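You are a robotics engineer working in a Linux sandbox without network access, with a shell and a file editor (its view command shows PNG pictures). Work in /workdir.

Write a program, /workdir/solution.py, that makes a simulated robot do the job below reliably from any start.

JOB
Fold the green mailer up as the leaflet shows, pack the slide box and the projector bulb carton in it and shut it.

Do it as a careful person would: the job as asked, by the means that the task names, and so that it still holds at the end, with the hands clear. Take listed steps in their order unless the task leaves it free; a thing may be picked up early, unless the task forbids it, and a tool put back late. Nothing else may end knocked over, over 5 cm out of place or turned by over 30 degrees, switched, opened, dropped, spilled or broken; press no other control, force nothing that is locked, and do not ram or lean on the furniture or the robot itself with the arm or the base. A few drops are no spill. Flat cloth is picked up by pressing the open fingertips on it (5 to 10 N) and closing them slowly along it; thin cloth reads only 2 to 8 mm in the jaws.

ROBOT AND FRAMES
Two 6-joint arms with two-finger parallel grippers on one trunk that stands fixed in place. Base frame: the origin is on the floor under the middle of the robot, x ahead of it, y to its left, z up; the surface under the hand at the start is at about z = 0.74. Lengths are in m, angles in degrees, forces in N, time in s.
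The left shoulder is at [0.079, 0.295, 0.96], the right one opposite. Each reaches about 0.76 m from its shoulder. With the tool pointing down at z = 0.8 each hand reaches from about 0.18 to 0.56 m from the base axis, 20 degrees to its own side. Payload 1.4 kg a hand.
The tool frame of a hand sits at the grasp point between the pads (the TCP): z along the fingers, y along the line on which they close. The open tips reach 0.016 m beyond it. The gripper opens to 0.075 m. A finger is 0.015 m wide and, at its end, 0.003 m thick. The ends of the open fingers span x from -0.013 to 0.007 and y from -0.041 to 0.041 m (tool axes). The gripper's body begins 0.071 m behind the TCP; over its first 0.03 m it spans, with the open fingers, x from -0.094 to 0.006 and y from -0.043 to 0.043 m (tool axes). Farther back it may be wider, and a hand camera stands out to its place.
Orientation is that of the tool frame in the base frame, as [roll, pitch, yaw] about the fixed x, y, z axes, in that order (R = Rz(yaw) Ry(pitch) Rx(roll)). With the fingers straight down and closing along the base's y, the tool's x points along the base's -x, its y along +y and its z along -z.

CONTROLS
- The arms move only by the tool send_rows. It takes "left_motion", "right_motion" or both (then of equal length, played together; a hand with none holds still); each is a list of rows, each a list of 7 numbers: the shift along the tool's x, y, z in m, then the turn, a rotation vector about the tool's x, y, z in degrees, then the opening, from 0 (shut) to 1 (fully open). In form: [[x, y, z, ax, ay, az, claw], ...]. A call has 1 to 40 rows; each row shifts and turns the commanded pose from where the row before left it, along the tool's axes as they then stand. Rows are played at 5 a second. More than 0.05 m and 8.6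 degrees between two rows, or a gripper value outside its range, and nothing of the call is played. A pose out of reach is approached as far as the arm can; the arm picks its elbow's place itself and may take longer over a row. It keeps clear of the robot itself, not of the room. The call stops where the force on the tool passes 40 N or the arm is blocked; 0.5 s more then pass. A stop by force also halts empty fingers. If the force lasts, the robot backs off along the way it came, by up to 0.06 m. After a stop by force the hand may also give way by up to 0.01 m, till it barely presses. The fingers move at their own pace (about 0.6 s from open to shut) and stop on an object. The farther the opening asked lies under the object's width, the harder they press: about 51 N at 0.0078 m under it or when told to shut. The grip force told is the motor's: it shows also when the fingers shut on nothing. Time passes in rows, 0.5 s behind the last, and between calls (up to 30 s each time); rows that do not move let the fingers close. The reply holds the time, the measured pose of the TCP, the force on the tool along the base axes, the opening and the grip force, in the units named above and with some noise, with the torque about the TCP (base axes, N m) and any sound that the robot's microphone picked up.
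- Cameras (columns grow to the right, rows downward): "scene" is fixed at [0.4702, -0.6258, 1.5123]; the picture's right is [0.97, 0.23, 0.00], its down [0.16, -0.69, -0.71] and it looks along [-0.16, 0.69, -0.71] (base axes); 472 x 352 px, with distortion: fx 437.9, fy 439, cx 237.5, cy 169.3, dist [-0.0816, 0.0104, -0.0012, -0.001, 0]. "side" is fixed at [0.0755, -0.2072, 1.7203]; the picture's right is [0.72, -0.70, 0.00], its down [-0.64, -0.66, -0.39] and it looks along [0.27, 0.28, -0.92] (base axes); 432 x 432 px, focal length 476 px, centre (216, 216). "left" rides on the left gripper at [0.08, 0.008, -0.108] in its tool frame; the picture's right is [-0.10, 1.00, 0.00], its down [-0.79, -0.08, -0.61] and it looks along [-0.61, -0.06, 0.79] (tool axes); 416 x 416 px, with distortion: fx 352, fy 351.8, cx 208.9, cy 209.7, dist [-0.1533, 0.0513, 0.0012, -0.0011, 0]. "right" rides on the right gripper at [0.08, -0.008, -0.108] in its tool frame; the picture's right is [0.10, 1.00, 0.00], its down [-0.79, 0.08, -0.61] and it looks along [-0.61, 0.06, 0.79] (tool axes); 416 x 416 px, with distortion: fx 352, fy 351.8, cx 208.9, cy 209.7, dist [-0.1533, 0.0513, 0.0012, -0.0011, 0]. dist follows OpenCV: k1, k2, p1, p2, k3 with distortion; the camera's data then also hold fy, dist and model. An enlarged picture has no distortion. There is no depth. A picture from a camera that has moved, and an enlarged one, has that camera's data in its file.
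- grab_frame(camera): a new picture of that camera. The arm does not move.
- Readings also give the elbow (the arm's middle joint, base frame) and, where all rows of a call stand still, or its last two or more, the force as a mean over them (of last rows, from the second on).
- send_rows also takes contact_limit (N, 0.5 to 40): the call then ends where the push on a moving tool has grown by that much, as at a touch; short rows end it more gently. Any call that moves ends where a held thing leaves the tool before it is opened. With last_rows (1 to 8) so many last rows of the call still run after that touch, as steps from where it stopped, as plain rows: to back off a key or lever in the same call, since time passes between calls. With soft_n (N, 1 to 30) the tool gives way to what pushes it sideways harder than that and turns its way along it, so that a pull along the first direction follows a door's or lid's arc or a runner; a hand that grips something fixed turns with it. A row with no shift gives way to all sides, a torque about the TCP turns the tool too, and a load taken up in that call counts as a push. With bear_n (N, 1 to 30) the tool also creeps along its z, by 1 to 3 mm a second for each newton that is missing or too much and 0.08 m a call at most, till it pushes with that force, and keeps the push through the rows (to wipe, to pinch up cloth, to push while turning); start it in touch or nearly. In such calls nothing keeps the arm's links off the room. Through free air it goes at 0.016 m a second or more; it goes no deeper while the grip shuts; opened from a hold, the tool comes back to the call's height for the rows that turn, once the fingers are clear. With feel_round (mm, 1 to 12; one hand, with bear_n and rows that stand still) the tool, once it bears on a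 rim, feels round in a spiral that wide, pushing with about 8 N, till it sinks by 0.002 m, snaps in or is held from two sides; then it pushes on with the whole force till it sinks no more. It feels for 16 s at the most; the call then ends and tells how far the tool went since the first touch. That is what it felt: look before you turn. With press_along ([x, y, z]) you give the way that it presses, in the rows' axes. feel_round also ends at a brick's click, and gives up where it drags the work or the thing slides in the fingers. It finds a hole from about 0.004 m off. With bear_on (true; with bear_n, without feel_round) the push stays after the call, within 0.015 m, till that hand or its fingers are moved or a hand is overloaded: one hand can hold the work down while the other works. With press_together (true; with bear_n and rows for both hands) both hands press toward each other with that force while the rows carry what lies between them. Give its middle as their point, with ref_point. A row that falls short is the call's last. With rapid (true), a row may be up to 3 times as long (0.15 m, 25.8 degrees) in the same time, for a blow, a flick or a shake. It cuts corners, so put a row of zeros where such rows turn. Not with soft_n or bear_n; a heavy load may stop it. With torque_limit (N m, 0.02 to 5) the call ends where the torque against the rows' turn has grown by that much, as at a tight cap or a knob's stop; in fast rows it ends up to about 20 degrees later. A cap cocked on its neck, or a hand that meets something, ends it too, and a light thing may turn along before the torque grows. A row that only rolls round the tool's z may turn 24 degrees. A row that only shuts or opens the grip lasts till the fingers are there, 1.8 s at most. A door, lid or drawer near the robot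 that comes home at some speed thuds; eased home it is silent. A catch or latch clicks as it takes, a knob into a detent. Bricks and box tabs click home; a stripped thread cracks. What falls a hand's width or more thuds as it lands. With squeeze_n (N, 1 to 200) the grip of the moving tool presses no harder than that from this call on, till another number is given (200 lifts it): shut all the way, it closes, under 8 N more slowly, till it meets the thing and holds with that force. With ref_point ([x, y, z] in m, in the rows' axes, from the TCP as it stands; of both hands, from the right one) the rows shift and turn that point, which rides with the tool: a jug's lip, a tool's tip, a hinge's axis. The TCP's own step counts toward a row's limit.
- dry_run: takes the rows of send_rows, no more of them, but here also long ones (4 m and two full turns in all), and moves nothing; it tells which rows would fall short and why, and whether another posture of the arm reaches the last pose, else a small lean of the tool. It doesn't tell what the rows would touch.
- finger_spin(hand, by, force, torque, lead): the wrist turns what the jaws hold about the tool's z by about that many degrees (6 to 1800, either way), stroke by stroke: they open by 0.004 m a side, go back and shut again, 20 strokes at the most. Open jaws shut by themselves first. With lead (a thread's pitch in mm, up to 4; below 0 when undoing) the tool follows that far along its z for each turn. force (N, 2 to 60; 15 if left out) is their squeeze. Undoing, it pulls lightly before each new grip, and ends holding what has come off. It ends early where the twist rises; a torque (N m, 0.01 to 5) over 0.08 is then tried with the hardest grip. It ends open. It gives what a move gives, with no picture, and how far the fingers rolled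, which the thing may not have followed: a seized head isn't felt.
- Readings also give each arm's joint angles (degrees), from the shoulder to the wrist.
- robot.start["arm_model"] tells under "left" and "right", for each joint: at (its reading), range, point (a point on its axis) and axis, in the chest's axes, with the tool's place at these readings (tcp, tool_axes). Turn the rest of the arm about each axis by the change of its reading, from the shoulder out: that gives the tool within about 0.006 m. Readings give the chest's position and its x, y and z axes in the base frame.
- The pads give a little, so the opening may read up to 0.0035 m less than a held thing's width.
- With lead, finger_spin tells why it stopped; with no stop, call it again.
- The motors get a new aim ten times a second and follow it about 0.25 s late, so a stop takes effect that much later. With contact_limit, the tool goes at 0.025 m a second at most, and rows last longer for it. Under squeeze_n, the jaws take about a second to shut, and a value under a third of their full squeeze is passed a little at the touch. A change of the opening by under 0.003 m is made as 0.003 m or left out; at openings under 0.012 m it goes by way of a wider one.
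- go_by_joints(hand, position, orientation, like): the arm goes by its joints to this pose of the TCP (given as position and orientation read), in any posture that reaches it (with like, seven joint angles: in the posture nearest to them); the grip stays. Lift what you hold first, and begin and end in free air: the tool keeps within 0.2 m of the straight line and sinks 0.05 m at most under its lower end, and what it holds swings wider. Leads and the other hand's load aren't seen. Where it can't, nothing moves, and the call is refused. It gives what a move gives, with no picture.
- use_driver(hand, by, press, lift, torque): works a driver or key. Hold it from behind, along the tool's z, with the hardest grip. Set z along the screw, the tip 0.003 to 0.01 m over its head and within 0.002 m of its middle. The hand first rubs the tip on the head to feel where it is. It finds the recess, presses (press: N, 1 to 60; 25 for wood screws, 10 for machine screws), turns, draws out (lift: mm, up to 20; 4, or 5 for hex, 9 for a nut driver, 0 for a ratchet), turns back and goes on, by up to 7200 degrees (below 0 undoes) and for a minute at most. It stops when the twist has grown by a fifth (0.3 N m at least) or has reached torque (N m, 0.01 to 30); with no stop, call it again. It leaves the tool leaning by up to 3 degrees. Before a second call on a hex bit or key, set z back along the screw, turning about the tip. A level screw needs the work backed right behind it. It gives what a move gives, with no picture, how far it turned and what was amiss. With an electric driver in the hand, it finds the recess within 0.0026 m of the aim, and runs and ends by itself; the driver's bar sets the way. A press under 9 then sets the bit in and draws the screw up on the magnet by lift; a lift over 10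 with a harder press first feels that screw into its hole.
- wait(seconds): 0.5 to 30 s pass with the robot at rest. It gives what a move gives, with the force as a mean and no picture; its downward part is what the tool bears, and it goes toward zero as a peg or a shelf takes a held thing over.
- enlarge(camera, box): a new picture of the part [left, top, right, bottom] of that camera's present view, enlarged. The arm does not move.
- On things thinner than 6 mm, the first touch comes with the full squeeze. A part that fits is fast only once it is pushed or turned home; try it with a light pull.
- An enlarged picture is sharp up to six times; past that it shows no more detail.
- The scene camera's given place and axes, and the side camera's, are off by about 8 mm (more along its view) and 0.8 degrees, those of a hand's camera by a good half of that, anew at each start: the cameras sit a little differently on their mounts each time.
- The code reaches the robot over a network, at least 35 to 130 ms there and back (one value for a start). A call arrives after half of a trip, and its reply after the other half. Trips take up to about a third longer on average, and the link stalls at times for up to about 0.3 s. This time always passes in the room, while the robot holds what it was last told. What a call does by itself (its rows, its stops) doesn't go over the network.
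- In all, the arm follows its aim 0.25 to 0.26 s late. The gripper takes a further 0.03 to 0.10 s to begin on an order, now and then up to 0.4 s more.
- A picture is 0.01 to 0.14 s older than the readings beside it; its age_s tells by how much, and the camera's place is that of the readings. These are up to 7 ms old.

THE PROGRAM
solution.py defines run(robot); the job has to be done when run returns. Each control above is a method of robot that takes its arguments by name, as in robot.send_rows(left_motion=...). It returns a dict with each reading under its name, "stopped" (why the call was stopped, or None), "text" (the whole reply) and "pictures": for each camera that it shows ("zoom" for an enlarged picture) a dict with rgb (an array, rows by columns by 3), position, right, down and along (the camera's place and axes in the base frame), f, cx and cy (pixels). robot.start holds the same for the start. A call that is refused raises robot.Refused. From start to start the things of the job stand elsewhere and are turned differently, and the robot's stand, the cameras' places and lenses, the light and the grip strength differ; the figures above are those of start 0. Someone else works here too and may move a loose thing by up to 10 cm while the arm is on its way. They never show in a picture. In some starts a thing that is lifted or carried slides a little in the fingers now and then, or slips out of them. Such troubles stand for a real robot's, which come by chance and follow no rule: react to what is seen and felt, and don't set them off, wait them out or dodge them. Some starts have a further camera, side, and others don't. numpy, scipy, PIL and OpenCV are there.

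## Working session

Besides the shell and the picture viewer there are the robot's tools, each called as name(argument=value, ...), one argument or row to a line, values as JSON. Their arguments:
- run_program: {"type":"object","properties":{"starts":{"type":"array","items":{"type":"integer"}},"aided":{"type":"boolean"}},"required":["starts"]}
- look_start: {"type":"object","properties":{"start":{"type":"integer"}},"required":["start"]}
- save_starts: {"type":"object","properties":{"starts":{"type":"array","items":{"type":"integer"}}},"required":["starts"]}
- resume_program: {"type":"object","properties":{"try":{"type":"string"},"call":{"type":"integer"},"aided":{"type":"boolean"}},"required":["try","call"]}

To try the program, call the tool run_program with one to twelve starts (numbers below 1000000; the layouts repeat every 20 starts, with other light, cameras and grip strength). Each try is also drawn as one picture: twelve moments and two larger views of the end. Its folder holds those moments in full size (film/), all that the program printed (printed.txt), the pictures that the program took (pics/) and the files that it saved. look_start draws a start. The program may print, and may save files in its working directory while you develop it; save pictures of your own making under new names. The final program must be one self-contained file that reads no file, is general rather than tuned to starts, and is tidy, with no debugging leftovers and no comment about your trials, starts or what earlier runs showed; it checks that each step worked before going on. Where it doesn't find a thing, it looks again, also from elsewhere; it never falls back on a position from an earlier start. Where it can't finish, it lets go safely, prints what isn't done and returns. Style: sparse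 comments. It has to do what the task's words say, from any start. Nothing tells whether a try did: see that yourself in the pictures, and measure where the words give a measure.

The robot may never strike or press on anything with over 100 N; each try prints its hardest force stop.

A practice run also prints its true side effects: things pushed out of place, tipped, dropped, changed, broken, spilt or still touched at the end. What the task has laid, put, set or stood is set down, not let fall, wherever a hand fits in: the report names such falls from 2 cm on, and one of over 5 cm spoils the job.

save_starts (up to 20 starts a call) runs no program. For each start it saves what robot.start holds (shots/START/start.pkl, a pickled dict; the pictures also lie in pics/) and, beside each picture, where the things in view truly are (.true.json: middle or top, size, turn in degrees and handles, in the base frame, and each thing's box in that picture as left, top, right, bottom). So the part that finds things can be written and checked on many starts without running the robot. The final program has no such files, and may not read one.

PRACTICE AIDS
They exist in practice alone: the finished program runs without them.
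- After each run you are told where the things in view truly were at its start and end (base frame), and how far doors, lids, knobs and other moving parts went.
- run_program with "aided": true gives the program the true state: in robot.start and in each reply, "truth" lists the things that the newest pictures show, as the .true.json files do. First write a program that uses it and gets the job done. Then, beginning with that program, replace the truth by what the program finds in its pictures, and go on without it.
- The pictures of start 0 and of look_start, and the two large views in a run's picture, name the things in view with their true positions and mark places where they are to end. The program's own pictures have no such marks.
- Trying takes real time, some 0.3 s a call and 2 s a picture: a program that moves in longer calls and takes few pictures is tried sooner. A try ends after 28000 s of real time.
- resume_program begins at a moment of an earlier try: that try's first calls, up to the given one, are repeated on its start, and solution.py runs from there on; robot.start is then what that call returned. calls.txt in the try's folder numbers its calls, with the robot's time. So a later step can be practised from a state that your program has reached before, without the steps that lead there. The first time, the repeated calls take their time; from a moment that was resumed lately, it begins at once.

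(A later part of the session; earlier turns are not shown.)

```bash
cd /workdir && for s in 140 147 154; do echo "### $s"; awk '$1=="=="&&$2=="lid_flaps"{p=1} p{print}' runs/149_start$s/log.txt | cut -c1-160; done; echo; grep -l "may have missed" runs/1[34]*/log.txt; cat src/tools.py; cat g21.py; cat g20.py
```

```text
### 140
== lid_flaps 550 t=825
engaged l [38 4 149] e [-1 1 -2] g39.1 
lid 5 118 l [33 4 145] e [-4 1 1] g33.6 
 @558 lay_lid [368 3] 0   li=9 tu=115 Lwi=121/98 Rto=86/81
lid 25 118 l [7 4 134] e [-4 1 -1] g33.6 
 @563 lay_lid [367 2] 0   li=27 tu=115 Lwi=121/98
lid 45 118 l [-14 4 114] e [-5 2 -3] g33.8 
 @568 lay_lid [367 4] 1   li=50/47 tu=110/115 Lwi=121/98
laid l [-27 4 88] e [-6 5 -10] g33.8 
 @573 lay_lid [368 6] 0   li=75 tu=101/109 Lwi=121/98
INJECT alarm
Drawing back, as injected.
 @582 locate [387 3] -0   li=92? tu=101? Lwi=121? Lto=86? Lin=93? Rwi=98? Rto=86?
 @587 locate [385 3] -0   li=30? tu=86? Lwi=121/97 Lto=86/82 Lin=93/97 Rwi=98/93 Rto=86/81 Rin=93/98
push (np.float64(31.97188483824073), 62, 0.5) l [-8 4 146] e [-2 1 -1] g58.0 
push (60, 72, 2.5) l [-30 4 102] e [3 2 0] g64.0 
push (68, 86, 4) l [-32 4 88] e [6 5 3] g58.4 
push (66, 97, 5) l [-29 4 91] e [3 3 2] g53.1 
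push (56, 106, 5.5) l [-21 4 104] e [4 3 1] g47.7 
push (46, 113, 5.5) l [-12 4 115] e [11 3 6] g44.7 
engaged l [-15 4 113] e [-7 7 -8] g34.4 
lid 46 118 l [-15 4 113] e [-7 7 -8] g34.4 
 @603 lay_lid [390 6] -3   li=56 tu=102 Lwi=121/97 Rin=93?
STOP in row 3 (left hand): the held thing left the tool; the commanded pose i go<move<lay_lid<lay_lid l [-24 10 103] F[-1 -2 2] q[40 12 130 1 72 -58]
lid 46 125 l [-13 4 112] e [-14 7 -14] g29.8 
 @609 lay_lid [401 6] -4   li=66 tu=84 Lwi=121/97
lid 46 132 l [-11 4 111] e [-18 11 -22] g26.9 
 @614 lay_lid [412 2] -7 E[1 -4 0]  li=70 tu=79 Lwi=121/97
laid l [-21 4 89] e [-10 7 -17] g24.4 
 @619 lay_lid [429 -1] -11   fr=89 li=85 tu=74 Lwi=121/97 Rin=93/98
Drawing back, as the tuck may have missed the box.
drift
drift
 @631 locate [442 -4] -8   li=53? Lwi=121? Lto=86? Lin=93? Rwi=98? Rto=86? Rin=93?
 @636 locate [441 -5] -8   li=50? tu=69? Lwi=121/97 Lto=86/82 Lin=93/97 Rwi=98/93 Rto=86/82 Rin=93/98
push (np.float64(52.389367023348605), 62, 0.5) l [-25 4 115] e [0 -0 -2] g71.8 
push (60, 72, 2.5) l [-30 4 102] e [4 3 -3] g65.9 
push (68, 86, 4) l [-32 4 88] e [6 6 1] g59.0 
push (66, 97, 5) l [-29 4 91] e [2 6 -0] g53.6 
push (56, 106, 5.5) l [-21 4 104] e [1 5 -4] g48.3 
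push (46, 113, 5.5) l [-12 4 115] e [9 4 3] g45.6 
engaged l [-15 4 113] e [-5 4 -9] g34.4 
lid 46 118 l [-15 4 113] e [-5 4 -9] g34.4 
 @652 lay_lid [445 -6] -11  s0.5 li=56 tu=117/104 Lwi=121/97 Rin=93?
laid l [-27 4 88] e [-15 9 -22] g34.0 
 @657 lay_lid [447 -8] -13   li=88/85 tu=96 Lwi=121/97
 @662 shut [455 -9] -15   li=92 tu=96/88 Lwi=121/97 Rin=93/97
lid l [-69 13 66] e [-2 3 -2] g75.0 
 @670 locate [454 -7] -14   li=90? tu=86? Lwi=121/97
== close 672 t=1014
### 147
== lid_flaps 579 t=854
engaged l [37 4 148] e [-0 3 0] g40.6 
lid 6 118 l [32 4 145] e [-2 3 2] g34.4 
 @586 lay_lid [367 1] 0   li=10 tu=114
lid 25 118 l [6 4 133] e [-1 1 2] g34.4 
 @591 lay_lid [367 1] 0   li=25 tu=115
lid 45 118 l [-14 4 114] e [-2 1 1] g34.7 
 @596 lay_lid [366 0] 1   li=45 tu=116
laid l [-27 4 88] e [-6 6 -8] g34.7 
 @601 lay_lid [367 6] 0   li=74 tu=106
INJECT alarm
Drawing back, as injected.
STOP in row 1 (left hand): the held thing left the tool; the commanded pose i go<move<withdraw<attempt l [-31 4 83] F[-2 1 -1] q[52 13 148 -34 90 -51]
drift
drift
 @614 locate [384 1] 1   li=44?
 @620 locate [384 2] 1   li=42? tu=68?
push (np.float64(44.175873127720486), 62, 0.5) l [-20 4 128] e [-0 1 -1] g66.0 
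push (60, 72, 2.5) l [-30 4 102] e [5 3 1] g66.0 
push (68, 86, 4) l [-32 4 88] e [7 4 4] g60.5 
push (66, 97, 5) l [-29 4 91] e [3 4 2] g53.6 
push (56, 106, 5.5) l [-21 4 104] e [7 5 2] g48.0 
push (46, 113, 5.5) l [-12 4 115] e [8 3 3] g45.3 
engaged l [-15 4 113] e [-9 11 -13] g33.2 
lid 46 118 l [-15 4 113] e [-9 11 -13] g33.2 
 @636 lay_lid [384 5] -2   li=61 tu=115/108
laid l [-27 4 88] e [-5 6 -7] g35.3 
 @641 lay_lid [387 6] -2   li=75 tu=96/102
 @645 shut [382 12] -0 E[-1 4 1]  li=84 tu=96
lid l [-64 9 66] e [-1 4 -2] g75.0 
 @654 locate [380 9] -0   li=90? tu=92?
== close 656 t=967
### 154
== lid_flaps 502 t=782
engaged l [36 4 148] e [-1 2 -1] g39.1 
lid 6 118 l [31 4 145] e [-2 2 0] g33.6 
 @510 lay_lid [364 8] 2   li=10 tu=115
lid 26 118 l [6 4 133] e [-3 1 -1] g33.6 
 @515 lay_lid [363 7] 2   li=27 tu=115
lid 45 118 l [-14 4 114] e [-3 2 -2] g33.8 
 @520 lay_lid [362 7] 2   li=48 tu=117
laid l [-27 4 88] e [-6 6 -10] g34.0 
 @525 lay_lid [361 13] 2   li=75 tu=106
INJECT alarm
Drawing back, as injected.
 @534 locate [374 10] 2 E[-4 1 0]  li=36? Rwi=95?
 @539 locate [377 9] 2   li=42? tu=68? Rwi=95/91
push (np.float64(44.18981745955797), 62, 0.5) l [-20 4 128] e [0 2 -2] g65.9 
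push (60, 72, 2.5) l [-30 4 102] e [4 3 0] g65.9 
push (68, 86, 4) l [-32 4 88] e [6 5 2] g58.5 
push (66, 97, 5) l [-29 4 91] e [2 5 1] g52.8 
push (56, 106, 5.5) l [-21 4 104] e [10 6 5] g50.0 
push (46, 113, 5.5) l [-12 4 115] e [6 5 2] g44.5 
engaged l [-15 4 113] e [-11 12 -14] g35.2 
lid 46 118 l [-15 4 113] e [-11 12 -14] g35.3 
 @555 lay_lid [375 15] -0   li=62 tu=124/106
laid l [-27 4 88] e [-7 7 -9] g34.2 
 @560 lay_lid [376 16] -1   li=76 tu=106/103
 @564 shut [368 17] 1   li=89/86 tu=106/93
lid l [-62 10 66] e [-4 7 -2] g75.0 
 @572 locate [367 18] 2   li=90? tu=86?
== close 574 t=896

runs/146_start80/log.txt
runs/146_start93/log.txt
runs/147_start120/log.txt
runs/147_start134/log.txt
runs/147_start81/log.txt
runs/147_start87/log.txt
runs/147_start90/log.txt
runs/147_start98/log.txt
runs/149_start140/log.txt
runs/149_start141/log.txt
runs/149_start150/log.txt
runs/149_start158/log.txt


MIRROR = np.diag([1.0, -1, 1, 1])


def other(side):
    return SIDES[1 - SIDES.index(side)]


def lean(out, near=0.0, closing=Y):
    """A left hand's orientation: from upright its wrist leans to the left by out and toward the robot by near."""
    return axes(-(rot(X, -out) @ rot(Y, -near) @ Z), closing)


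def placed(p, R, tip=TIP):
    """The tool pose that has its point tip at p, which is in mm."""
    return pose(mm(*p) - R @ tip, R)


def sided(side, T):
    return T if side == "left" else MIRROR @ T @ MIRROR


def aimed(tilt, bearing=0.0, roll=0.0):
    """A left hand's orientation: the wrist is tilted from upright toward the left, and from there by bearing toward the robot.
    With no roll the fingers close in the plane of the tilt; a roll of 90 has the camera under the hand."""
    return rot(Z, bearing) @ rot(X, -tilt) @ rot(Z, -roll) @ np.diag([-1.0, 1, -1])
from fake import *
import fake
R=dry(first='close',last='close'); J=fake.JOB
def plate(rs):
    m=9
    for x in rs:
        P=np.vstack(list(clr.body(x[1],x[2],x[3])[0].values()))
        d=np.maximum(np.array([-1,-1,.80])-P[:,:3],P[:,:3]-[.16,1,.89]); m=min(m,(np.linalg.norm(np.maximum(d,0),axis=1)-P[:,3]).min())
    return round(m*1000)
for x in (.295,.33):
 for back,ear in ((45,17),(45,30),(45,45),(52,55),(45,68)):
    J.frame=station(x); J.angle.update(dict.fromkeys(CREASES,0.)); J.angle.update({'back':back,'left back ear':ear}); J.arms.go({s:Goal(push=0*Z) for s in SIDES}); J.retire(*SIDES); REC.clear(); J.ear_rest=ear; ang=dict(J.angle); F=J.frame
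    try: J.over_back(0)
    except Trouble as e: print(e)
    rs=[r for r in REC if r[1]=='left']; print(x,back,ear,len(rs),'spare %.0f lean %.0f'%(min(r[6] for r in rs),max(r[7] for r in rs)),'plate',plate(rs))
    k=next(i for i,r in enumerate(rs) if r[3]<.01 and i>5); rr=[r for r in REC if r[1]=='right'][5]
    for r in rs[k-7:k-1:1]: clr.report('   ',F,ang,{'left':(r[2],r[3])},9,())
print('lift')
J.frame=station(.305); J.angle.update(dict.fromkeys(CREASES,0.)); J.angle['left back ear']=15; J.retire(*SIDES); REC.clear(); J.lift_back()
rs=[r for r in REC if r[1]=='left']
for r in rs:
    p=1000*at(inv(J.frame)@r[2],lib.pad(.06))
    if p[1]<67 and p[2]>12:
        a=np.degrees(np.arctan2(p[2],p[0]-51.7)); clr.report(f'{a:.0f} {p.round()}',J.frame,{**dict.fromkeys(CREASES,0.),'back':a*.9+3,'left back ear':17},{'left':(r[2],r[3])},12)
from fake import *
import fake
R=dry(first='close',last='close'); J=fake.JOB; BOX=lib.BOX
def plate(rs):
    m=9
    for x in rs:
        P=np.vstack(list(clr.body(x[1],x[2],x[3])[0].values()))
        d=np.maximum(np.array([-1,-1,.80])-P[:,:3],P[:,:3]-[.16,1,.89]); m=min(m,(np.linalg.norm(np.maximum(d,0),axis=1)-P[:,3]).min())
    return round(m*1000)
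for side in SIDES:
    J.frame=BOX; J.angle.update(dict.fromkeys(CREASES,0.)); J.angle.update({c:90 for c in CREASES if 'ear' in c or c in('front','back')})
    J.angle.update({side+' outer':52,side+' top':60,side+' inner':5}); J.watch(*SIDES); J.bring(other(side),1.5); REC.clear()
    J.raise_flap(side); rs=list(REC); print(side,len(rs),'spare',min(r[6] for r in rs),'lean',max(r[7] for r in rs),'plate',plate(rs))
    if side=='left':
        for r in [r for r in rs if r[1]==side][10::2]:
            clr.report('s',J.frame,{**J.angle,side+' outer':52},{side:(r[2],r[3])},8,())
    REC.clear(); J.sweep_in(side); rs=list(REC); print(side,len(rs),'spare',min(r[6] for r in rs),'lean',max(r[7] for r in rs),'plate',plate(rs))
    cur={side:(R[0][2],0)}
    if side=='left':
        cur={}
        for i,r in enumerate(rs):
            cur[r[1]]=(r[2],r[3])
            if len(cur)==2 and i%5==0: clr.report('w',J.frame,J.angle,cur,-99)
for x in (.365,.39):
  for first in (30,44,53):
    J.frame=station(x); J.angle.update(dict.fromkeys(CREASES,90.)); J.angle.update(lid=first,tuck=60); J.arms.go({s:Goal(push=0*Z) for s in SIDES}); J.watch('left','right'); REC.clear(); J.lay_lid()
    print(x,first,len(REC),'spare',min(r[6] for r in REC),'lean',max(r[7] for r in REC),'plate',plate(REC),'gap',max(r[3] for r in REC if r[1]=='left'),min(r[3] for r in REC if r[1]=='left'))
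```

```bash
cd /workdir && cat fake.py; cat src/base.py; ls runs | awk -F_ '{print $1}' | uniq -c | tail -25
```

```text
from lib import *
import lib, clr, builtins
G=lib.__dict__
G['f3']=lambda *a:''
for n in ("log_stop","log",'log_see','log_shot','log_item','log_survey','peek','log_lean'): G[n]=lambda *a,**k:None
exec(open('src/job.py').read(),G)
REC=[]; STAGE=['']
class FR:
    def __init__(s): s.start=pickle.load(open('shots/18/start.pkl','rb'))
def play(self,orders,**o):
    for s,r in orders.items():
        a=self[s]; a.cmd=a.read=r[-1][0]; a.q=a.kin.solve(a.read)[0]; a.opening=max(a.gap,JOB.width if a.gap==0 and o.get('squeeze_n') else 0)
    if STAGE[0].startswith('seat') and o.get('rest',1): pass
_order=lib.Arm.order
def order(self,T,gap,push,tip):
    r=_order(self,T,gap,push,tip); REC.append((STAGE[0],self.side,self.aim,max(gap,self.opening if gap==0 else 0),JOB.frame,dict(JOB.angle),self.solve(self.aim)[1],np.linalg.norm(turn_of(self.aim[:3,:3].T@T[:3,:3])))); return r
lib.Arm.order=order; lib.Arm.true=lambda s:s.__dict__.get('aim') if 'aim' in s.__dict__ else s.kin.chain(s.q)[0]
lib.Arms.play=play; lib.Arms.wait=lambda s,t:None
class FJ(lib.Job):
    def pinch(self,side,f): self.move(side,Goal(gap=0),rest=6,squeeze_n=f)
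    width=0; off=np.eye(4); ear_rest=17; lids=[0,78,90,92]
    def see(self,doubt={}):
        f=sys._getframe(1).f_code.co_name
        for c,(lo,hi) in doubt.items():
            if c=='left back ear' and f!='ear': v=self.ear_rest
            elif c=='back': v={'lift_back':54 if self.frame[0,3]>.29 else 30,'over_back':144 if lo>=100 else 84,'ear':63,'prop_back':84}[f]
            elif c=='front': v={'pry_front':22,'over_front':85,'ear':70}[f]
            elif c=="lid": v={"look_at_wing":0,"lay_lid":48 if hi<80 else 78,"shut":90,"locate":90}[f]
            elif c=="tuck" and f=="lay_lid": v=115
            else: v=57 if c=='tuck' else 97 if 'ear' in c or 'wing' in c else self.angle[c]
            self.angle[c]=v
    def slide(self,t):
        lib.Job.slide(self,t); self.frame=t@self.off
    def seat(self,side):
        lib.Job.seat(self,side); self.arms.clicks+=1
    def find(self,n): self.width=SIZE[n][1]
    def spot_item(self,n,T): self.k=getattr(self,'k',0)+1; return self.k%2==0
STAGES=[s.__name__ for _,s in lib.STEPS]
def dry(home=.305,off=np.eye(4),first='raise_back',last=None,**kw):
    global JOB
    REC.clear(); STAGE[0]=''; JOB=FJ(FR()); JOB.lids=[0,45,78,90,48,48,25,25,45,78,90,75,75,85,92]; JOB.__dict__.update(kw); JOB.off=off; JOB.home=station(home); JOB.frame=station(home+.02)@off; JOB.item={n:PARK[s] for n,s in zip(SIZE,SIDES)}
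    JOB.retire(*SIDES); S=STAGES; JOB.drag(station(home))
    for n in S[S.index(first):S.index(last)+1 if last else None]:
        STAGE[0]=n; JOB.width=0
        try: getattr(JOB,n)()
        except Trouble as e: builtins.print(n,'TROUBLE',e)
    return list(REC)
if __name__=='__main__':
    H=np.full((140,240),.2); who=np.full(H.shape,-1); S=STAGES
    for home in (.27,.305):
        R=dry(home); print(len(R))
        for n in S:
            r=[x for x in R if x[0]==n]
            if not r: continue
            pl=[];
            for x in r:
                P=np.vstack(list(clr.body(x[1],x[2],x[3])[0].values()))
                d=np.maximum(np.array([-1,-1,.80])-P[:,:3],P[:,:3]-[.16,1,.89]); pl.append((np.linalg.norm(np.maximum(d,0),axis=1)-P[:,3]).min())
                if n=='pack': continue
                for p in P[P[:,2]-P[:,3]<.82]:
                    k=int(p[3]/.005+.5); i,j=int((.75-p[0])/.005),int((.6-p[1])/.005); dd=p[3]**2-.005**2*(np.mgrid[-k:k+1,-k:k+1]**2).sum(0); h=np.where(dd>-1e-5,p[2]-np.sqrt(np.abs(dd))-.74,1); sl=np.s_[i-k:i+k+1,j-k:j+k+1]
                    who[sl]=np.where(h<H[sl],S.index(n),who[sl]); H[sl]=np.minimum(H[sl],h)
            if min(x[6] for x in r)<8 or min(pl)<.02: print(home,n,len(r),'spare %.0f lean %.0f plate %.0f'%(min(x[6] for x in r),max(x[7] for x in r),1000*min(pl)))
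    im=np.full(H.shape+(3,),255,np.uint8)
    for h,c in ((.06,(220,220,220)),(.042,(150,220,220)),(.031,(80,160,255)),(.022,(90,90,240))): im[H<h]=c
    im=cv2.resize(im,None,fx=6,fy=6,interpolation=0); px=lambda P:(np.c_[(.6-P[:,1]),(.75-P[:,0])]*1200).astype(np.int32)
    for v in np.arange(-.5,.6,.1): cv2.line(im,*map(tuple,px(np.array([[.05,v],[.75,v]])).tolist()),(120,120,120),1); cv2.putText(im,f'{v:.1f}',tuple(px(np.array([[.63,v]]))[0].tolist()),0,.5,0)
    for v in np.arange(.1,.75,.1): cv2.line(im,*map(tuple,px(np.array([[v,-.6],[v,.6]])).tolist()),(120,120,120),1); cv2.putText(im,f'{v:.1f}',tuple(px(np.array([[v,.43]]))[0].tolist()),0,.5,0)
    for i in range(2,140,5):
        for j in range(2,240,5):
            if H[i,j]<.042: cv2.putText(im,str(who[i,j]),(j*6-6,i*6+6),0,.4,0)
    for s,n in zip(SIDES,SIZE): cv2.polylines(im,[px(footprint(n,PARK[s]))],True,(255,0,0),2)
    for k in range(20):
        for n,t in truth_of(k).items():
            if 'size' in t and 'centre' in t and not n.startswith('green') and 'goal' not in n and max(t['size'])<.6:
                h=np.array(t['size'])/2; c=(200,0,200) if 'leaflet' in n else (0,160,0) if any(n.endswith(i) for i in SIZE) else (0,0,0)
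                if n.startswith('green') or (c==(0,160,0) and 1): continue
                cv2.polylines(im,[px(rectangle(pose(t['centre'],rot(Z,t.get('yaw',0))),-h,h))],True,c,1)
    cv2.imwrite('v/a.png',im[0:700,200:1250]); print(list(enumerate(S)))
import re
from contextlib import contextmanager, suppress
from copy import copy

import cv2
import numpy as np
from scipy.linalg import block_diag
from scipy.optimize import least_squares
from scipy.spatial.transform import Rotation as Rot

X, Y, Z = np.eye(3)
SIDES = ("left", "right")


def unit(v):
    v = np.asarray(v, float)
    return v / np.sqrt(v @ v)


def rot(axis, deg):
    x, y, z = unit(axis)
    K, a = np.array([[0, -z, y], [z, 0, -x], [-y, x, 0]]), np.radians(deg)
    return np.eye(3) + np.sin(a) * K + (1 - np.cos(a)) * K @ K


def pose(p=(0, 0, 0), R=np.eye(3)):
    T = np.eye(4)
    T[:3, :3], T[:3, 3] = R, p
    return T


def inv(T):
    return pose(-T[:3, :3].T @ T[:3, 3], T[:3, :3].T)


def at(T, p):
    return np.asarray(p, float) @ T[:3, :3].T + T[:3, 3]


def about(point, axis, deg):
    R = rot(axis, deg)
    return pose(point - R @ np.asarray(point, float), R)


def turn_of(R):
    return Rot.from_matrix(R).as_rotvec(degrees=True)


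def misfit(A, B):
    D = inv(A) @ B
    return np.r_[D[:3, 3], turn_of(D[:3, :3])]


def axes(z, y):
    """Tool orientation with the fingers along z, closing as nearly along y as they can."""
    z = unit(z)
    x = unit(np.cross(y, z))
    return np.column_stack([x, np.cross(z, x), z])


def blend(A, B, s, roll=0.0):
    """The pose at the share s of the way from A to B, which includes that roll about z."""
    R = A[:3, :3] @ Rot.from_rotvec(s * turn_of(A[:3, :3].T @ B[:3, :3] @ rot(Z, -roll)), degrees=True).as_matrix()
    return pose(A[:3, 3] + s * (B[:3, 3] - A[:3, 3]), R @ rot(Z, s * roll))


def swing(a, b, axis):
    """The angle about axis that takes a toward b."""
    return np.degrees(np.arctan2(np.cross(a, b) @ axis, a @ b - (a @ axis) * (b @ axis)))


class Kin:
    """One arm's kinematics in the base frame."""

    def __init__(self, model, chest):
        use = [0, 1, 3, 4, 5, 6]
        self.q0 = np.array(model["at"])[use]
        self.lo, self.hi = np.array(model["range"])[use].T
        self.point = p = np.array(model["point"])[use] + chest
        self.axis = a = np.array([unit(model["axis"][i]) for i in use])
        self.tool = pose(np.add(model["tcp"], chest), Rot.from_matrix(np.array(model["tool_axes"]).T).as_matrix())
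        self.wrist = p[5] + (p[4] - p[5]) @ a[5] * a[5]

    def chain(self, q):
        """The tool's pose, and each joint's place and axis."""
        R, t, points, spins = np.eye(3), np.zeros(3), [], []
        for a, p, d in zip(self.axis, self.point, q - self.q0):
            points.append(R @ p + t)
            spins.append(R @ a)
            J = rot(a, d)
            R, t = R @ J, t + R @ (p - J @ p)
        return pose(t, R) @ self.tool, np.array(points), np.array(spins)

    def solve(self, T):
        """Joint angles for the pose T, and the degrees to spare at the tightest joint (below 0: out of reach)."""
        p, a, w = self.point, self.axis, self.wrist
        D = T @ inv(self.tool)
        pan = swing(w - p[0], at(D, w) - p[0], a[0])
        D = about(p[0], a[0], -pan) @ D
        roll = D[:3, :3] @ a[5]
        bend = np.degrees(np.arccos(np.clip(roll @ a[1], -1, 1)) - np.arccos(a[5] @ a[1])) * np.sign(np.cross(a[1], a[5]) @ a[4])
        pitch = swing(rot(a[4], bend) @ a[5], roll, a[1])
        spin = swing(a[4], (rot(a[1], pitch) @ rot(a[4], bend)).T @ D[:3, :3] @ a[4], a[5])
        upper, fore = p[2] - p[1], p[3] - p[2]
        span = at(D, w) - rot(a[1], pitch) @ (w - p[3]) - p[1]
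        cosine = (span @ span - upper @ upper - fore @ fore) / (2 * np.linalg.norm(upper) * np.linalg.norm(fore))
        elbow = np.degrees(np.arccos(np.clip(cosine, -1, 1))) - swing(upper, fore, a[1])
        lift = swing(upper + rot(a[1], elbow) @ fore, span, a[1])
        q = (self.q0 + [pan, lift, elbow, pitch - lift - elbow, bend, spin] + 180) % 360 - 180
        return q, min((q - self.lo).min(), (self.hi - q).min(), 200 * (0.99 - cosine))
      1 123
      8 124
      8 125
      6 126
      6 127
      1 128
      1 129
      1 130
      8 131
     10 132
     10 135
      1 136
      1 137
      1 138
      1 139
     12 140
     10 141
      5 142
      1 143
      1 144
      1 145
     12 146
     12 147
     12 148
     12 149
```

```bash
cd /workdir && ls v/src147 v/src146 | head -30; for d in 146 147; do echo "---- $d"; awk '/def lay_lid/{p=1} /def shut/{p=0} p' v/src$d/job.py; done; for s in 146_start80 146_start93 147_start120 147_start81 147_start87; do echo "### $s"; awk '$1=="=="&&$2=="lid_flaps"{p=1} p{print}' runs/$s/log.txt | cut -c1-130 | awk '/Drawing/{p=1} p' | head -22; done
```

```text
v/src146:
aid.py
arms.py
base.py
cam0.py
ctl0.py
devkit.py
devkit_old.py
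eyes.py
job.py
job_old1.py
job_old2.py
job_old3.py
job_old4.py
model.py
room.py
sight.py
tools.py

v/src147:
aid.py
arms.py
base.py
cam0.py
ctl0.py
devkit.py
devkit_old.py
eyes.py
job.py
job_old1.py
---- 146
    def lay_lid(self):
        """Two fingertips grip the lid and the tuck across their crease, which keeps the tuck bent in. They turn with the lid
        till the tuck is behind the front wall. Returns the spot where the one on the lid has got to."""
        def fork(lid, bend, force=4.8, off=0.0, up=0.0):
            P = panel_poses(np.eye(4), {"back": 89.5, "lid": lid, "tuck": bend})
            along, _, normal = P["lid"][:3, :3].T
            q = 1000 * at(P["tuck"], mm(216.5 + np.interp(bend, (60, 105), (37, 33)), 8, -1.5))
            R = rot(Y, min(26 - lid - 0.53 * (bend - 116), 25 - 0.4 * lid)) @ lean(38, 0, X)
            if first > 20:
                force, off = force * np.interp(lid - first, (5, 25), (0.45, 1)), off * (up > 0)
            gap = (off + 1.5 + (q - 1000 * at(P["lid"], mm(216.5, 0, 0))) @ normal) / -(R[:, 1] @ normal) / 1000
            return self.point("left", q + up * along, R, gap, force * np.array([0.1, 0, -1]), pad(-gap) + mm(5, 0, 0))

        first, R, bend = self.angle["lid"], lean(38, 0, X), 118
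        self.move("left", self.point("left", (-80, 70, 180), R), self.point("left", (-60, 40, 222), R), fork(first, 60, 0, 8, 38), fork(first, 60, 0, 8, 10))
        self.move("left", fork(first, 82, 2.5, 8), fork(first + 2, 104, 4.8, 6), fork(first + 5, 110, 5, 3), step=0.005, rest=2)
        log('engaged', "left")
        for lid in np.linspace(min(first + 8, 45), 45, 3):
            for _ in range(3):
                self.move("left", fork(lid, bend), step=0.006, turn=3, rest=3)
                log(f'lid {lid:.0f} {bend:.0f}', "left")
                self.angle["tuck"] = 116
                self.see({"lid": (-10, 70), "tuck": (68, 124)})
                if self.angle["tuck"] + np.clip(self.angle["lid"] - 46, 0, 6) > 111 or bend > 135:
                    break
                bend += 7
        self.move("left", *[fork(lid, bend) for lid in (52, 58, 65)], step=0.006, turn=3, rest=2)
        log('laid', "left")
        self.angle["tuck"] = 106
        self.see({"lid": (40, 92), "tuck": (58, 106)})
        return at(inv(lid_pose(self.angle["lid"])), self.where("left", pad(self.arms["left"].opening)) / 1000)[:2]

---- 147
    def lay_lid(self):
        """Two fingertips grip the lid and the tuck across their crease, which keeps the tuck bent in. They turn with the lid
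        till the tuck is behind the front wall. Returns the spot where the one on the lid has got to.
        A lid that has sprung back half way is pushed toward its hinge instead of down, against a finger behind the box."""
        def fork(lid, bend, force=4.8, off=0.0, up=0.0):
            P = panel_poses(np.eye(4), {"back": 89.5, "lid": lid, "tuck": bend})
            along, _, normal = P["lid"][:3, :3].T
            q = 1000 * at(P["tuck"], mm(216.5 + np.interp(bend, (60, 105), (37, 33)), 8, -1.5))
            R = rot(Y, min(26 - lid - 0.53 * (bend - 116), 25 - 0.4 * lid)) @ lean(38, 0, X)
            thrust = rot(Y, np.interp(lid, (55, 65), (-slant, 0))) @ (0.1, 0, -1)
            gap = (off + 1.5 + (q - 1000 * at(P["lid"], mm(216.5, 0, 0))) @ normal) / -(R[:, 1] @ normal) / 1000
            return self.point("left", q + up * along, R, gap, force * thrust, pad(-gap) + mm(5, 0, 0))

        first, R, bend = self.angle["lid"], lean(38, 0, X), 118
        slant, backing = first * (first > 20), [self.point("right", p, aimed(65, -4), 0) for p in ((72, 160, 70), (70, 0, 38), (60, 0, 38))]
        if slant:
            self.move("right", *backing, step=0.02)
        self.move("left", self.point("left", (-80, 70, 180), R), self.point("left", (-60, 40, 222), R), fork(first, 60, 0, 8, 38), fork(first, 60, 0, 8, 10))
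        self.move("left", fork(first, 82, 2.5, 8), fork(min(first + 2, 44), 104, 4.8, 6), fork(min(first + 5, 42), 110, 5, 3), step=0.005, rest=2)
        log('engaged', "left")
        for lid in [43] if slant else np.linspace(first + 8, 45, 3):
            for _ in range(3):
                self.move("left", fork(lid, bend), step=0.006, turn=3, rest=3)
                log(f'lid {lid:.0f} {bend:.0f}', "left")
                self.angle["tuck"] = 116
                self.see({"lid": (-10, 70), "tuck": (68, 124)})
                if self.angle["tuck"] + np.clip(self.angle["lid"] - 46, 0, 6) > 111 or bend > 135:
                    break
                bend += 7
        self.move("left", *[fork(lid, bend) for lid in (52, 58, 65)], step=0.006, turn=3, rest=2)
        log('laid', "left")
        if slant:
            self.move("right", *backing[::-1], step=0.02)
            self.watch("right")
        self.angle["tuck"] = 106
        self.see({"lid": (40, 92), "tuck": (58, 106)})
        return at(inv(lid_pose(self.angle["lid"])), self.where("left", pad(self.arms["left"].opening)) / 1000)[:2]

### 146_start80
Drawing back, as the tuck may have missed the box.
 @578 locate [381 -9] 2   li=39? Lto=86? Lin=93?
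 @583 locate [379 -9] 2   li=45? tu=58? Lto=86/81 Lin=93/98
engaged l [-20 4 108] e [-8 5 -7] g37.2 
lid 45 118 l [-14 4 114] e [-9 6 -10] g34.3 
 @590 lay_lid [397 -8] -1   li=63 tu=68
lid 45 125 l [-12 4 113] e [-10 6 -10] g31.2 
 @595 lay_lid [418 -9] -5   li=64 tu=68
lid 45 132 l [-10 4 113] e [-10 6 -12] g28.3 
 @600 lay_lid [410 -6] -9 E[-33 3 1] s0.2 li=40/65 tu=124/67
Drawing back, as the mailer is not where it should be.
 @609 locate [411 -6] -9 E[-32 3 1] s0.3 li=0? tu=116? Lto=86? Lin=93?
 @614 locate [442 -13] -9   li=17?
 @620 locate [440 -13] -9   li=45 tu=58 Lto=86/81 Lin=93/98
engaged l [-20 4 109] e [-9 4 -8] g37.2 
lid 45 118 l [-14 4 114] e [-11 4 -10] g34.3 
 @627 lay_lid [456 -15] -10   li=64 tu=68
lid 45 125 l [-12 4 113] e [-9 3 -9] g31.5 
 @632 lay_lid [461 -17] -12 E[-17 2 0] s0.2 li=42/63 tu=91/67
Drawing back, as the mailer is not where it should be.
 @641 locate [480 -20] -12   li=20? tu=116? Lto=86? Lin=93?
 @646 locate [478 -21] -13   li=45 tu=58 Lto=86/81 Lin=93/98
### 146_start93
Drawing back, as the tuck may have missed the box.
 @553 locate [382 11] 8   li=47? Lin=93? Rto=86?
 @559 locate [380 10] 8   li=45? tu=64? Lin=93/99 Rto=86/83 Rin=93/96
engaged l [-20 4 109] e [-8 5 -12] g36.5 
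lid 45 118 l [-14 4 114] e [-9 6 -14] g33.6 
 @566 lay_lid [397 13] 6   li=65 tu=71 Rin=93?
lid 45 125 l [-12 4 113] e [-8 4 -13] g30.7 
 @571 lay_lid [390 12] 4 E[-29 -0 0] s0.2 li=35/65 tu=121/71
Drawing back, as the mailer is not where it should be.
 @581 locate [417 14] 6   li=46? tu=116? Lin=93? Rto=86?
 @587 locate [415 13] 6   li=46? tu=64? Lin=93/99 Rto=86/83 Rin=93/96
engaged l [-20 4 108] e [-10 5 -12] g37.4 
lid 45 118 l [-14 4 114] e [-10 7 -13] g34.5 
 @594 lay_lid [431 14] 3   li=65 tu=71 Rin=93?
lid 45 125 l [-12 4 113] e [-10 4 -15] g31.6 
 @599 lay_lid [424 15] 1 E[-27 1 0] s0.2 li=36/66 tu=115/72
Drawing back, as the mailer is not where it should be.
 @609 locate [449 14] 3   li=46? tu=116? Lto=86? Lin=93? Rto=86?
 @615 locate [446 13] 3   li=46? tu=63? Lto=86/80 Lin=93/99 Rto=86/83 Rin=93/96
engaged l [-21 4 108] e [-10 4 -13] g37.4 
lid 45 118 l [-14 4 114] e [-9 5 -14] g34.5 
 @622 lay_lid [463 15] 0   li=65 tu=71 Rin=93?
### 147_start120
Drawing back, as the tuck may have missed the box.
 @582 locate [377 12] 7   li=41? Lto=86? Lin=93? Rwi=100? Rto=86? Rin=93?
 @588 locate [374 12] 7   li=43? tu=60? Lto=86/80 Lin=93/99 Rwi=100/93 Rto=86/89 Rin=93/90
engaged l [-12 4 119] e [17 5 2] g41.2 
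lid 43 118 l [-12 4 116] e [18 6 4] g34.0 
 @596 lay_lid [379 13] 7 E[4 2 -0]  li=58/54 tu=68/60
lid 43 125 l [-10 4 115] e [16 7 4] g30.8 
 @601 lay_lid [377 13] 7   li=55/52 tu=68/60
lid 43 132 l [-8 4 115] e [15 8 4] g27.8 
 @606 lay_lid [380 14] 7 E[5 3 -0]  li=56/52 tu=68/60
laid l [-21 4 89] e [3 7 -2] g24.6 
 @612 lay_lid [369 16] 8   li=87 tu=58/53 Rin=93?
Drawing back, as the tuck may have missed the box.
 @622 locate [369 10] 9   li=52? tu=58? Lto=86? Lin=93? Rwi=100? Rto=86?
 @628 locate [366 9] 9   li=53? tu=53? Lto=86/80 Lin=93/99 Rwi=100/93 Rto=86/89 Rin=93/90
engaged l [-12 4 119] e [19 3 3] g40.7 
lid 43 118 l [-12 4 116] e [21 7 4] g34.0 
 @636 lay_lid [371 12] 8 E[5 3 0]  li=57/53 tu=68/60 Lin=93?
lid 43 125 l [-10 4 115] e [18 8 3] g31.1 
 @641 lay_lid [368 11] 8   li=55/52 tu=68/60
lid 43 132 l [-8 4 115] e [17 9 3] g28.1 
 @646 lay_lid [371 12] 8 E[5 2 0]  li=56/52 tu=68/60 Lin=93/99
### 147_start81
Drawing back, as the tuck may have missed the box.
 @566 locate [377 1] 4   li=45? Lto=86? Lin=93? Rto=86?
 @572 locate [375 1] 4   li=45? tu=58? Lto=86/80 Lin=93/99 Rto=86/83 Rin=93/96
engaged l [-12 4 119] e [19 3 3] g41.2 
lid 43 118 l [-12 4 116] e [19 4 4] g34.4 
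 @580 lay_lid [378 1] 4   li=58/54 tu=68/59 Lin=93?
lid 43 125 l [-10 4 115] e [16 5 3] g31.2 
 @585 lay_lid [379 1] 4   li=58/53 tu=68/59
lid 43 132 l [-8 4 115] e [15 7 3] g28.0 
 @590 lay_lid [383 1] 4 E[4 1 0]  li=59/52 tu=68/59
laid l [-21 4 89] e [1 7 -3] g24.8 
 @597 lay_lid [369 5] 5   li=87 tu=58/53 Lin=93/99 Rin=93?
Drawing back, as the tuck may have missed the box.
 @607 locate [371 0] 6   li=51? tu=58? Lto=86? Lin=93? Rto=86?
 @613 locate [368 0] 6   li=54? tu=52? Lto=86/80 Lin=93/99 Rto=86/83 Rin=93/96
engaged l [-12 4 119] e [22 3 5] g40.8 
lid 43 118 l [-12 4 116] e [20 5 4] g34.8 
 @621 lay_lid [369 -0] 6   li=56 tu=68/59
lid 43 125 l [-10 4 115] e [18 6 4] g31.6 
 @626 lay_lid [372 0] 6   li=58/53 tu=68/59
lid 43 132 l [-8 4 115] e [16 7 3] g28.8 
 @631 lay_lid [374 1] 6   li=58/52 tu=68/59
### 147_start87
Drawing back, as injected.
drift
drift
 @605 locate [387 2] -1   li=42? tu=97? Lwi=100? Lto=86? Lin=93? Rto=86?
 @611 locate [386 2] -1   li=43? tu=68? Lwi=100/97 Lto=86/80 Lin=93/99 Rto=86/81 Rin=93/98
engaged l [-12 4 119] e [-3 4 -3] g40.8 
lid 43 118 l [-12 4 116] e [-6 5 -5] g34.3 
 @617 lay_lid [396 1] -3   li=66 tu=73 Lin=93?
lid 43 125 l [-10 4 115] e [-14 6 -10] g31.6 
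 @620 lay_lid [402 1] -4 E[7 1 1]  li=70/74 tu=73
lid 43 132 l [-8 4 115] e [-20 6 -14] g28.9 
 @623 lay_lid [407 2] -6 E[8 1 1]  li=70/78 tu=74
laid l [-21 4 89] e [-15 -4 -6] g25.7 
 @630 lay_lid [417 -7] -13   li=86 tu=69/66 Lin=93/99 Rin=93?
Drawing back, as the tuck may have missed the box.
 @640 locate [436 -14] -13   li=52? tu=69? Lwi=100? Lto=86? Lin=93? Rto=86?
 @646 locate [434 -14] -13 E[-4 2 1]  li=52? tu=69? Lwi=100/97 Lto=86/80 Lin=93/99 Rto=86/82 Rin=93/98
engaged l [-12 4 119] e [21 3 6] g41.5 
lid 43 118 l [-12 4 116] e [23 6 6] g34.7 
 @652 lay_lid [437 -16] -14  s0.4 li=54 tu=68
lid 43 125 l [-10 4 115] e [20 7 6] g31.7 
 @655 lay_lid [446 -16] -17 E[6 3 -2] s0.5 li=56/53 tu=68
```

```bash
cd /workdir && cat clr.py
```

```text
import pickle
for f in ('base','model','arms'): exec(open(f'/workdir/src/{f}.py').read())
from scipy.spatial.distance import cdist
st=pickle.load(open('/workdir/shots/18/start.pkl','rb'))
K={s:Kin(st['arm_model'][s],np.array(st['chest position'])) for s in SIDES}
def line(a,b,r,step=8):
    a,b=np.array(a,float),np.array(b,float); n=max(2,int(np.linalg.norm(b-a)/step)+1)
    return np.c_[np.linspace(a,b,n),np.full(n,r)]
import functools
@functools.lru_cache(None)
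def hand(gap,sign):
    P={}; f=[]; t0=[]
    for z,x0 in ((15,-5),(10,-11),(4,-17),(-3,-24),(-11,-32),(-20,-41),(-30,-52),(-40,-66),(-52,-96)):
        r=(2.5+.28*(16-z))/2
        for s in (1,-1): (t0 if z>5 else f).append(line([6-r,s*(gap/2+r),z],[x0+r,s*(gap/2+r),z],r))
    P['tip']=np.vstack(t0); P['finger']=np.vstack(f)
    w=max(44,gap/2+27)
    P['rail']=np.vstack([line([-91,y,z],[-1,y,z],7,10) for y in np.linspace(-37,37,7) for z in (-67,-81)]+[line([-91,s*(w-5),-65],[-1,s*(w-5),-65],5,10) for s in (1,-1)])
    P['box']=line([-85,-5,-97],[-85,5,-97],12)
    P['cyl']=line([-44,0,-100],[-44,0,-170],29,15)
    P['cam']=np.vstack([line([-15,0,-122],[80,8*sign,-122],6),line([88,8*sign,-121],[88,8*sign,-121],18)])
    return {k:v/1000 for k,v in P.items()}
def body(s,T,gap):
    k=K[s]; q,m=k.solve(T); F,p,a=k.chain(q)
    P={n:np.c_[at(T,v[:,:3]),v[:,3]] for n,v in hand(round(gap*1000),1 if s=='left' else -1).items()}
    w=at(T,[-.044,0,-.166])
    P['m5']=line(w*1e3,(w+a[4]*.042)*1e3,30,15)/1e3
    P['j4']=line(p[3]*1e3,p[4]*1e3,32,15)/1e3
    P['fore']=line(p[2]*1e3,p[3]*1e3,32,15)/1e3
    return P,q,m
def poly_d(Q,O):
    A,B=O,np.roll(O,-1,0); E=B-A; D=Q[:,None]-A
    t=np.clip((D*E).sum(2)/(E*E).sum(1),0,1); d=np.linalg.norm(D-t[...,None]*E,axis=2).min(1)
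    c=((A[:,1]>Q[:,1:])!=(B[:,1]>Q[:,1:]))&(Q[:,:1]<A[:,0]+(Q[:,1:]-A[:,1])*E[:,0]/np.where(E[:,1]==0,1e-12,E[:,1]))
    return np.where(c.sum(1)%2,0,d)
def dists(P,frame,ang):
    out={}; names=list(P); S=np.vstack([P[n] for n in names]); idx=np.cumsum([0]+[len(P[n]) for n in names[:-1]])
    def put(k,d):
        for n,v in zip(names,np.minimum.reduceat(d-S[:,3],idx)): out[n,k]=v*1000
    for k,T in panel_poses(frame,ang).items():
        if abs(T[2,2]-1)<1e-6 and T[2,3]<.742: continue
        Q=at(inv(T),S[:,:3]); put(k,np.hypot(poly_d(Q[:,:2],PANELS[k][3]),Q[:,2])-HALF)
    put('table',S[:,2]-.743)
    d=np.maximum(np.array([-1,-1,.80])-S[:,:3],S[:,:3]-[.16,1,.89]); put('plate',np.linalg.norm(np.maximum(d,0),axis=1)+np.minimum(d.max(1),0))
    return out
def report(tag,frame,ang,hands,below=12,skip=('tip',)):
    B={}; s=tag
    for side,(T,gap) in hands.items():
        P,q,m=body(side,T,gap); B[side]=P; d=dists(P,frame,ang)
        s+=f" | {side[0]} q{q.round().astype(int).tolist()} sp{m:.0f} "+" ".join(f"{a}/{b.replace('left ','L').replace('right ','R')}:{v:.0f}" for (a,b),v in sorted(d.items(),key=lambda kv:kv[1]) if v<below and a not in skip)
    if len(B)==2:
        d={(i,j):(cdist(a[:,:3],b[:,:3])-a[:,3:]-b[:,3]).min()*1000 for i,a in B['left'].items() for j,b in B['right'].items()}
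        k=min(d,key=d.get); s+=f" | LR {k[0]}/{k[1]}:{d[k]:.0f}"
    print(s)
```

```bash
cd /workdir && for f in runs/14[0-9]_start*/log.txt; do awk -v n="${f:5:12}" '/INJECT miss|INJECT.*lid/{inj=1} /Drawing back/&&p{exit} /^engaged/{p=1} p&&/^lid [0-9]/{b=$3} p&&/ lay_lid /{li="";tu="";for(i=1;i<=NF;i++){if($i~/^li=/)li=substr($i,4);if($i~/^tu=/)tu=substr($i,4)}; s=s" | "b": "li" "tu} END{if(s)print n,(inj?"INJ":""),s}' $f; done
```

```text
140_start61/   | 118: 11 116 | 118: 30 115 | 118: 54 117 | 118: 75 100/110
140_start63/   | 118: 11 115 | 118: 27 115 | 118: 47 119/115 | 118: 73 106/109
140_start64/   | 118: 10 115 | 118: 27 114 | 118: 49 118/114 | 118: 74 106
140_start66/   | 118: 9 115 | 118: 26 115 | 118: 48 111/114 | 125: 55 113 | 125: 78 94/104
140_start68/   | 118: 10 115 | 118: 28 115 | 118: 50 119/115 | 118: 76 106
140_start69/   | 118: 13 115 | 118: 28 115 | 118: 47 118/115 | 118: 73 97/103
140_start71/   | 118: 10 115 | 118: 29 115 | 118: 46 117 | 118: 73 106/110
140_start72/   | 118: 12 116 | 118: 32 115 | 118: 52 124/114 | 118: 75 106/111
140_start73/   | 118: 12 115 | 118: 33/29 115 | 118: 51 118/115 | 118: 76 106/109
140_start74/   | 118: 6 114 | 118: 27 116 | 118: 49 118/115 | 118: 75 106/109
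140_start78/   | 118: 9 116 | 118: 27 115 | 118: 47 118/115 | 118: 77 101/107
142_start202   | 118: 10 115 | 118: 26 115 | 118: 47 119/115 | 118: 76 106
142_start205   | 118: 10 115 | 118: 25 115 | 118: 47 118/115 | 118: 79 92/99
142_start215   | 118: 10 114 | 118: 25 115 | 118: 50/45 111/115 | 125: 51 117 | 125: 77 93/104
142_start217   | 118: 10 115 | 118: 25 115 | 118: 53 109 | 125: 59 108 | 132: 65 114/108 | 132: 84/81 99
146_start80/ INJ  | : 6 72 | : 6 72 | : 7 72 | 139: 35/33 71 | 139: 61 69 | 139: 79 68
146_start85/   | 118: 9 115 | 118: 26 115 | 118: 49/46 116 | 118: 75 99/108
146_start86/   | 118: 10 115 | 118: 27 116 | 118: 49 113 | 118: 75 99/107
146_start88/   | 118: 8 115 | 118: 25 115 | 118: 45 115 | 118: 73 99/107
146_start93/ INJ  | 118: 6 108 | 125: 7 106 | 132: 7 105 | 139: 24 106 | 139: 54 91 | 139: 81 75
146_start94/   | 118: 10 115 | 118: 28 115 | 118: 53 115 | 118: 76 103/109
146_start95/   | 118: 9 116 | 118: 25 115 | 118: 47 118/115 | 118: 76 99/106
146_start96/   | 118: 11 115 | 118: 28 115 | 118: 50 117/114 | 118: 76 106/109
146_start97/   | 118: 8 112 | 118: 22 116 | 118: 44 113 | 118: 74 96/103
146_start99/   | 118: 9 115 | 118: 33/30 117 | 118: 52 120/115 | 118: 75 106/110
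147_start120 INJ  | 118: 10 104 | 125: 10 101 | 132: 11 102 | 139: 27 98 | 139: 51 89 | 139: 78 74
147_start134   | 118: 9 116 | 118: 26 115 | 118: 47 117 | 118: 75 99/108
147_start81/ INJ  | 118: 7 97 | 125: 6 96 | 132: 7 95 | 139: 25 95 | 139: 52 83 | 139: 78 67
147_start82/   | 118: 12 115 | 118: 29/26 115 | 118: 49 118/115 | 118: 75 106
147_start87/   | 118: 11 116 | 118: 26 116 | 118: 47 118/115 | 118: 74 97/103
147_start89/   | 118: 9 115 | 118: 31 108 | 125: 35/31 115 | 125: 53 119/114 | 125: 76 106/111
147_start90/ INJ  | 118: 6 95 | 125: 6 94 | 132: 7 92 | 139: 26 90 | 139: 51 85 | 139: 81 67
147_start91/   | 118: 11 116 | 118: 29 116 | 118: 50 117/115 | 118: 74 105/108
147_start98/   | 118: 11 114 | 118: 26 115 | 118: 50/46 117 | 118: 74 106
149_start140   | 118: 9 115 | 118: 27 115 | 118: 50/47 110/115 | 118: 75 101/109
149_start141 INJ  | 118: 8 98 | 125: 7 97 | 132: 7 97 | 139: 25 96 | 139: 52 86 | 139: 79 68
149_start142   | 118: 9 115 | 118: 25 116 | 118: 47 117 | 118: 74 106
149_start143   | 118: 10 116 | 118: 28 115 | 118: 48 116 | 118: 74 105/109
149_start145   | 118: 9 115 | 118: 24 115 | 118: 42 114 | 118: 75 95/103
149_start147   | 118: 10 114 | 118: 25 115 | 118: 45 116 | 118: 74 106
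149_start150 INJ  | 118: 5 99 | 125: 6 98 | 132: 5 98 | 139: 24 97 | 139: 51 86 | 139: 78 70
149_start152   | 118: 11 116 | 118: 27 115 | 118: 47 116 | 118: 73 106
149_start154   | 118: 10 115 | 118: 27 115 | 118: 48 117 | 118: 75 106
149_start158 INJ  | 118: 8 98 | 125: 7 99 | 132: 7 99 | 139: 24 100 | 139: 50 89 | 139: 77 69
149_start229   | 118: 10 115 | 118: 25 116 | 118: 48 117 | 118: 73 105
```

```bash
cd /workdir && cp -r src v/src149 && diff v/src148/job.py src/job.py; cat ed.py; cat runs/149_start229/log.txt | head -40 | cut -c1-160
```

```text
78a79,84
>     def pinch(self, side, force):
>         self.move(side, Goal(gap=0), rest=6, squeeze_n=force)
>         log('pinched', side)
>         if self.arms[side].opening < 0.0008:
>             raise Trouble("the fingers have missed the card")
> 
389a396
>         deep = 62 if stiff else 66
391c398
<         def finger(a, v=66):
---
>         def finger(a, v=deep):
401c408
<         self.against("left", [wedge((95, 88, 1), push=(0, -2.5, -1.5)), wedge((95, 66, 1), push=(0, -4, -1))], step=0.004, rest=3)
---
>         self.against("left", [wedge((95, 88, 1), push=(0, -2.5, -1.5)), wedge((95, deep, 1), push=(0, -4, -1))], step=0.004, rest=3)
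403c410
<         self.against("left", [wedge((96, 66, 10), 72, (0, -2, 2)), finger(27)], turn=3)
---
>         self.against("left", [wedge((96, deep, 10), 72, (0, -2, 2)), finger(27)], turn=3)
411c418
<         self.see({"back": (0, 90), "left back ear": (0, 50)})
---
>         self.see({"back": (0, 90), "left back ear": (0, 70)})
431a439,440
>         if attempt:
>             self.see({"left back ear": (0, 70)})
433c442,443
<         first, asked, ear = self.angle["back"], 146, max(self.angle["left back ear"], np.interp(self.angle["back"], (44, 56), (7, 2)))
---
>         first, asked, wider = self.angle["back"], 146, 0.0007 * max(0, self.angle["left back ear"] - 20)
>         ear = np.clip(self.angle["left back ear"], np.interp(first, (44, 56), (7, 2)), 20)
444,447c454,457
<         self.move("left", grip(first, 75, 0.028), grip(first, 35), grip(first), step=0.02)
<         self.move("left", Goal(gap=0), rest=6, squeeze_n=50)
<         log('pinched', 'left')
<         self.frame, self.angle["back"] = station(0.34) @ pose(R=rot(Z, -2)), max(first, 62)
---
>         self.move("left", *[Goal(grip(first, away).T @ pose(wider / 2 * Y), 0.028 + wider) for away in (75, 35, 0)], grip(first, 0, 0.028), step=0.02)
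>         self.pinch("left", 50)
>         self.frame = station(0.34) @ pose(R=rot(Z, -2))
>         self.angle.update({"back": max(first, 62), "left back ear": ear})
554,555c564
<         self.move(side, Goal(gap=0), rest=6, squeeze_n=30)
<         log('pinched', side)
---
>         self.pinch(side, 30)
822c831
<         self.move(side, Goal(gap=0), rest=6, squeeze_n=50)
---
>         self.pinch(side, 50)
def sub(f,a,b,n=1):
    f='src/'+f+'.py'; s=open(f).read(); assert s.count(a)>=1,(f,a); assert n==0 or s.count(a)==1,('many',f,a); open(f,'w').write(s.replace(a,b))
def method(f,name,new,indent='    '):
    import re
    f='src/'+f+'.py'; s=open(f).read()
    m=re.search(rf'^{indent}def {name}\(.*?(?=^{indent}[^\s]|^[^\s]|\Z)',s,re.S|re.M); assert m,name
    tail='\n\n' if indent else '\n\n\n'
    open(f,'w').write(s[:m.start()]+(new.strip('\n')+tail if new else '')+s[m.end():])
layout 9
survey [12, 12] 28 chi 0.46 0.89 [-10 -4 -1] [0 1 -0 2 -1 3] [-1 1 -0 2 -1 2]
== survey 62 t=83
 @67 item slide 1.00 [506 305 740] [2 -2 1 1]
 @71 item bulb  1.00 [542 -178 740] [-1 -1 1 1]
 @73 item bulb  1.00 [543 -178 740] [-2 -0 1 1]
picked r [230 -114 9] e [-2 -3 -4] g39.1 
put r [175 -231 9] e [-5 -2 -3] g39.0 
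 @81 item bulb  1.00 [454 -273 740] [-2 0 1 1]
 @83 locate [359 1] -18   
lag [-11 5][3 -1 6] [-3 -5][2 2 9]
lag [-0 3][4 -1 4] [-3 -4][2 3 8]
 @95 slide [314 1] -5   
lag [-10 4][4 -1 6] [1 1][-3 1 10]
lag [-4 3][4 0 5] [1 1][-4 0 10]
lag [1 2][4 -1 5] [1 1][-3 1 11]
 @107 slide [309 -0] -2   
 @109 item slide 0.75 [506 307 740] [-1 -3 1 1]
picked l [184 316 9] e [-2 -1 -3] g53.6 
put l [148 307 9] e [-6 -2 -3] g53.6 
 @118 item slide 0.97 [465 298 740] [3 -1 1 1]
== square 119 t=156
pry1 l [80 91 2] e [1 -0 -3] g68.3 
pry2 l [80 88 17] e [1 -2 -7] g45.7 
 @128 step [309 -2] -3   Lbaea=13
wedged l [96 51 29] e [7 5 -0] g61.1 
under l [102 57 53] e [4 3 -12] g61.4 
raised l [10 59 65] e [21 19 -14] g59.4 
 @143 lift_back [310 1] -2   ba=28 Lbaea=54
wedged l [96 55 29] e [-5 -6 -2] g58.7 
under l [102 61 53] e [-2 -2 -1] g58.9 
raised l [10 63 65] e [8 3 -0] g59.3 
 @158 lift_back [307 5] 1   ba=50 Lbaea=53
== raise_back 159 t=252
pinched l [67 104 31] e [-2 1 1] g2.0 
 @167 over_back [328 -2] -8   ba=60 Lbaea=20/14
over 146 l [28 105 25] e [8 8 -2] g2.2 
 @173 over_back [329 1] -7   ba=142? Lbaea=-0/-14 Rbaea=-0/-12
 @182 over_back [328 -1] -7   ba=84 Lbaea=0 Rbaea=-0
== back_wall 183 t=300
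```

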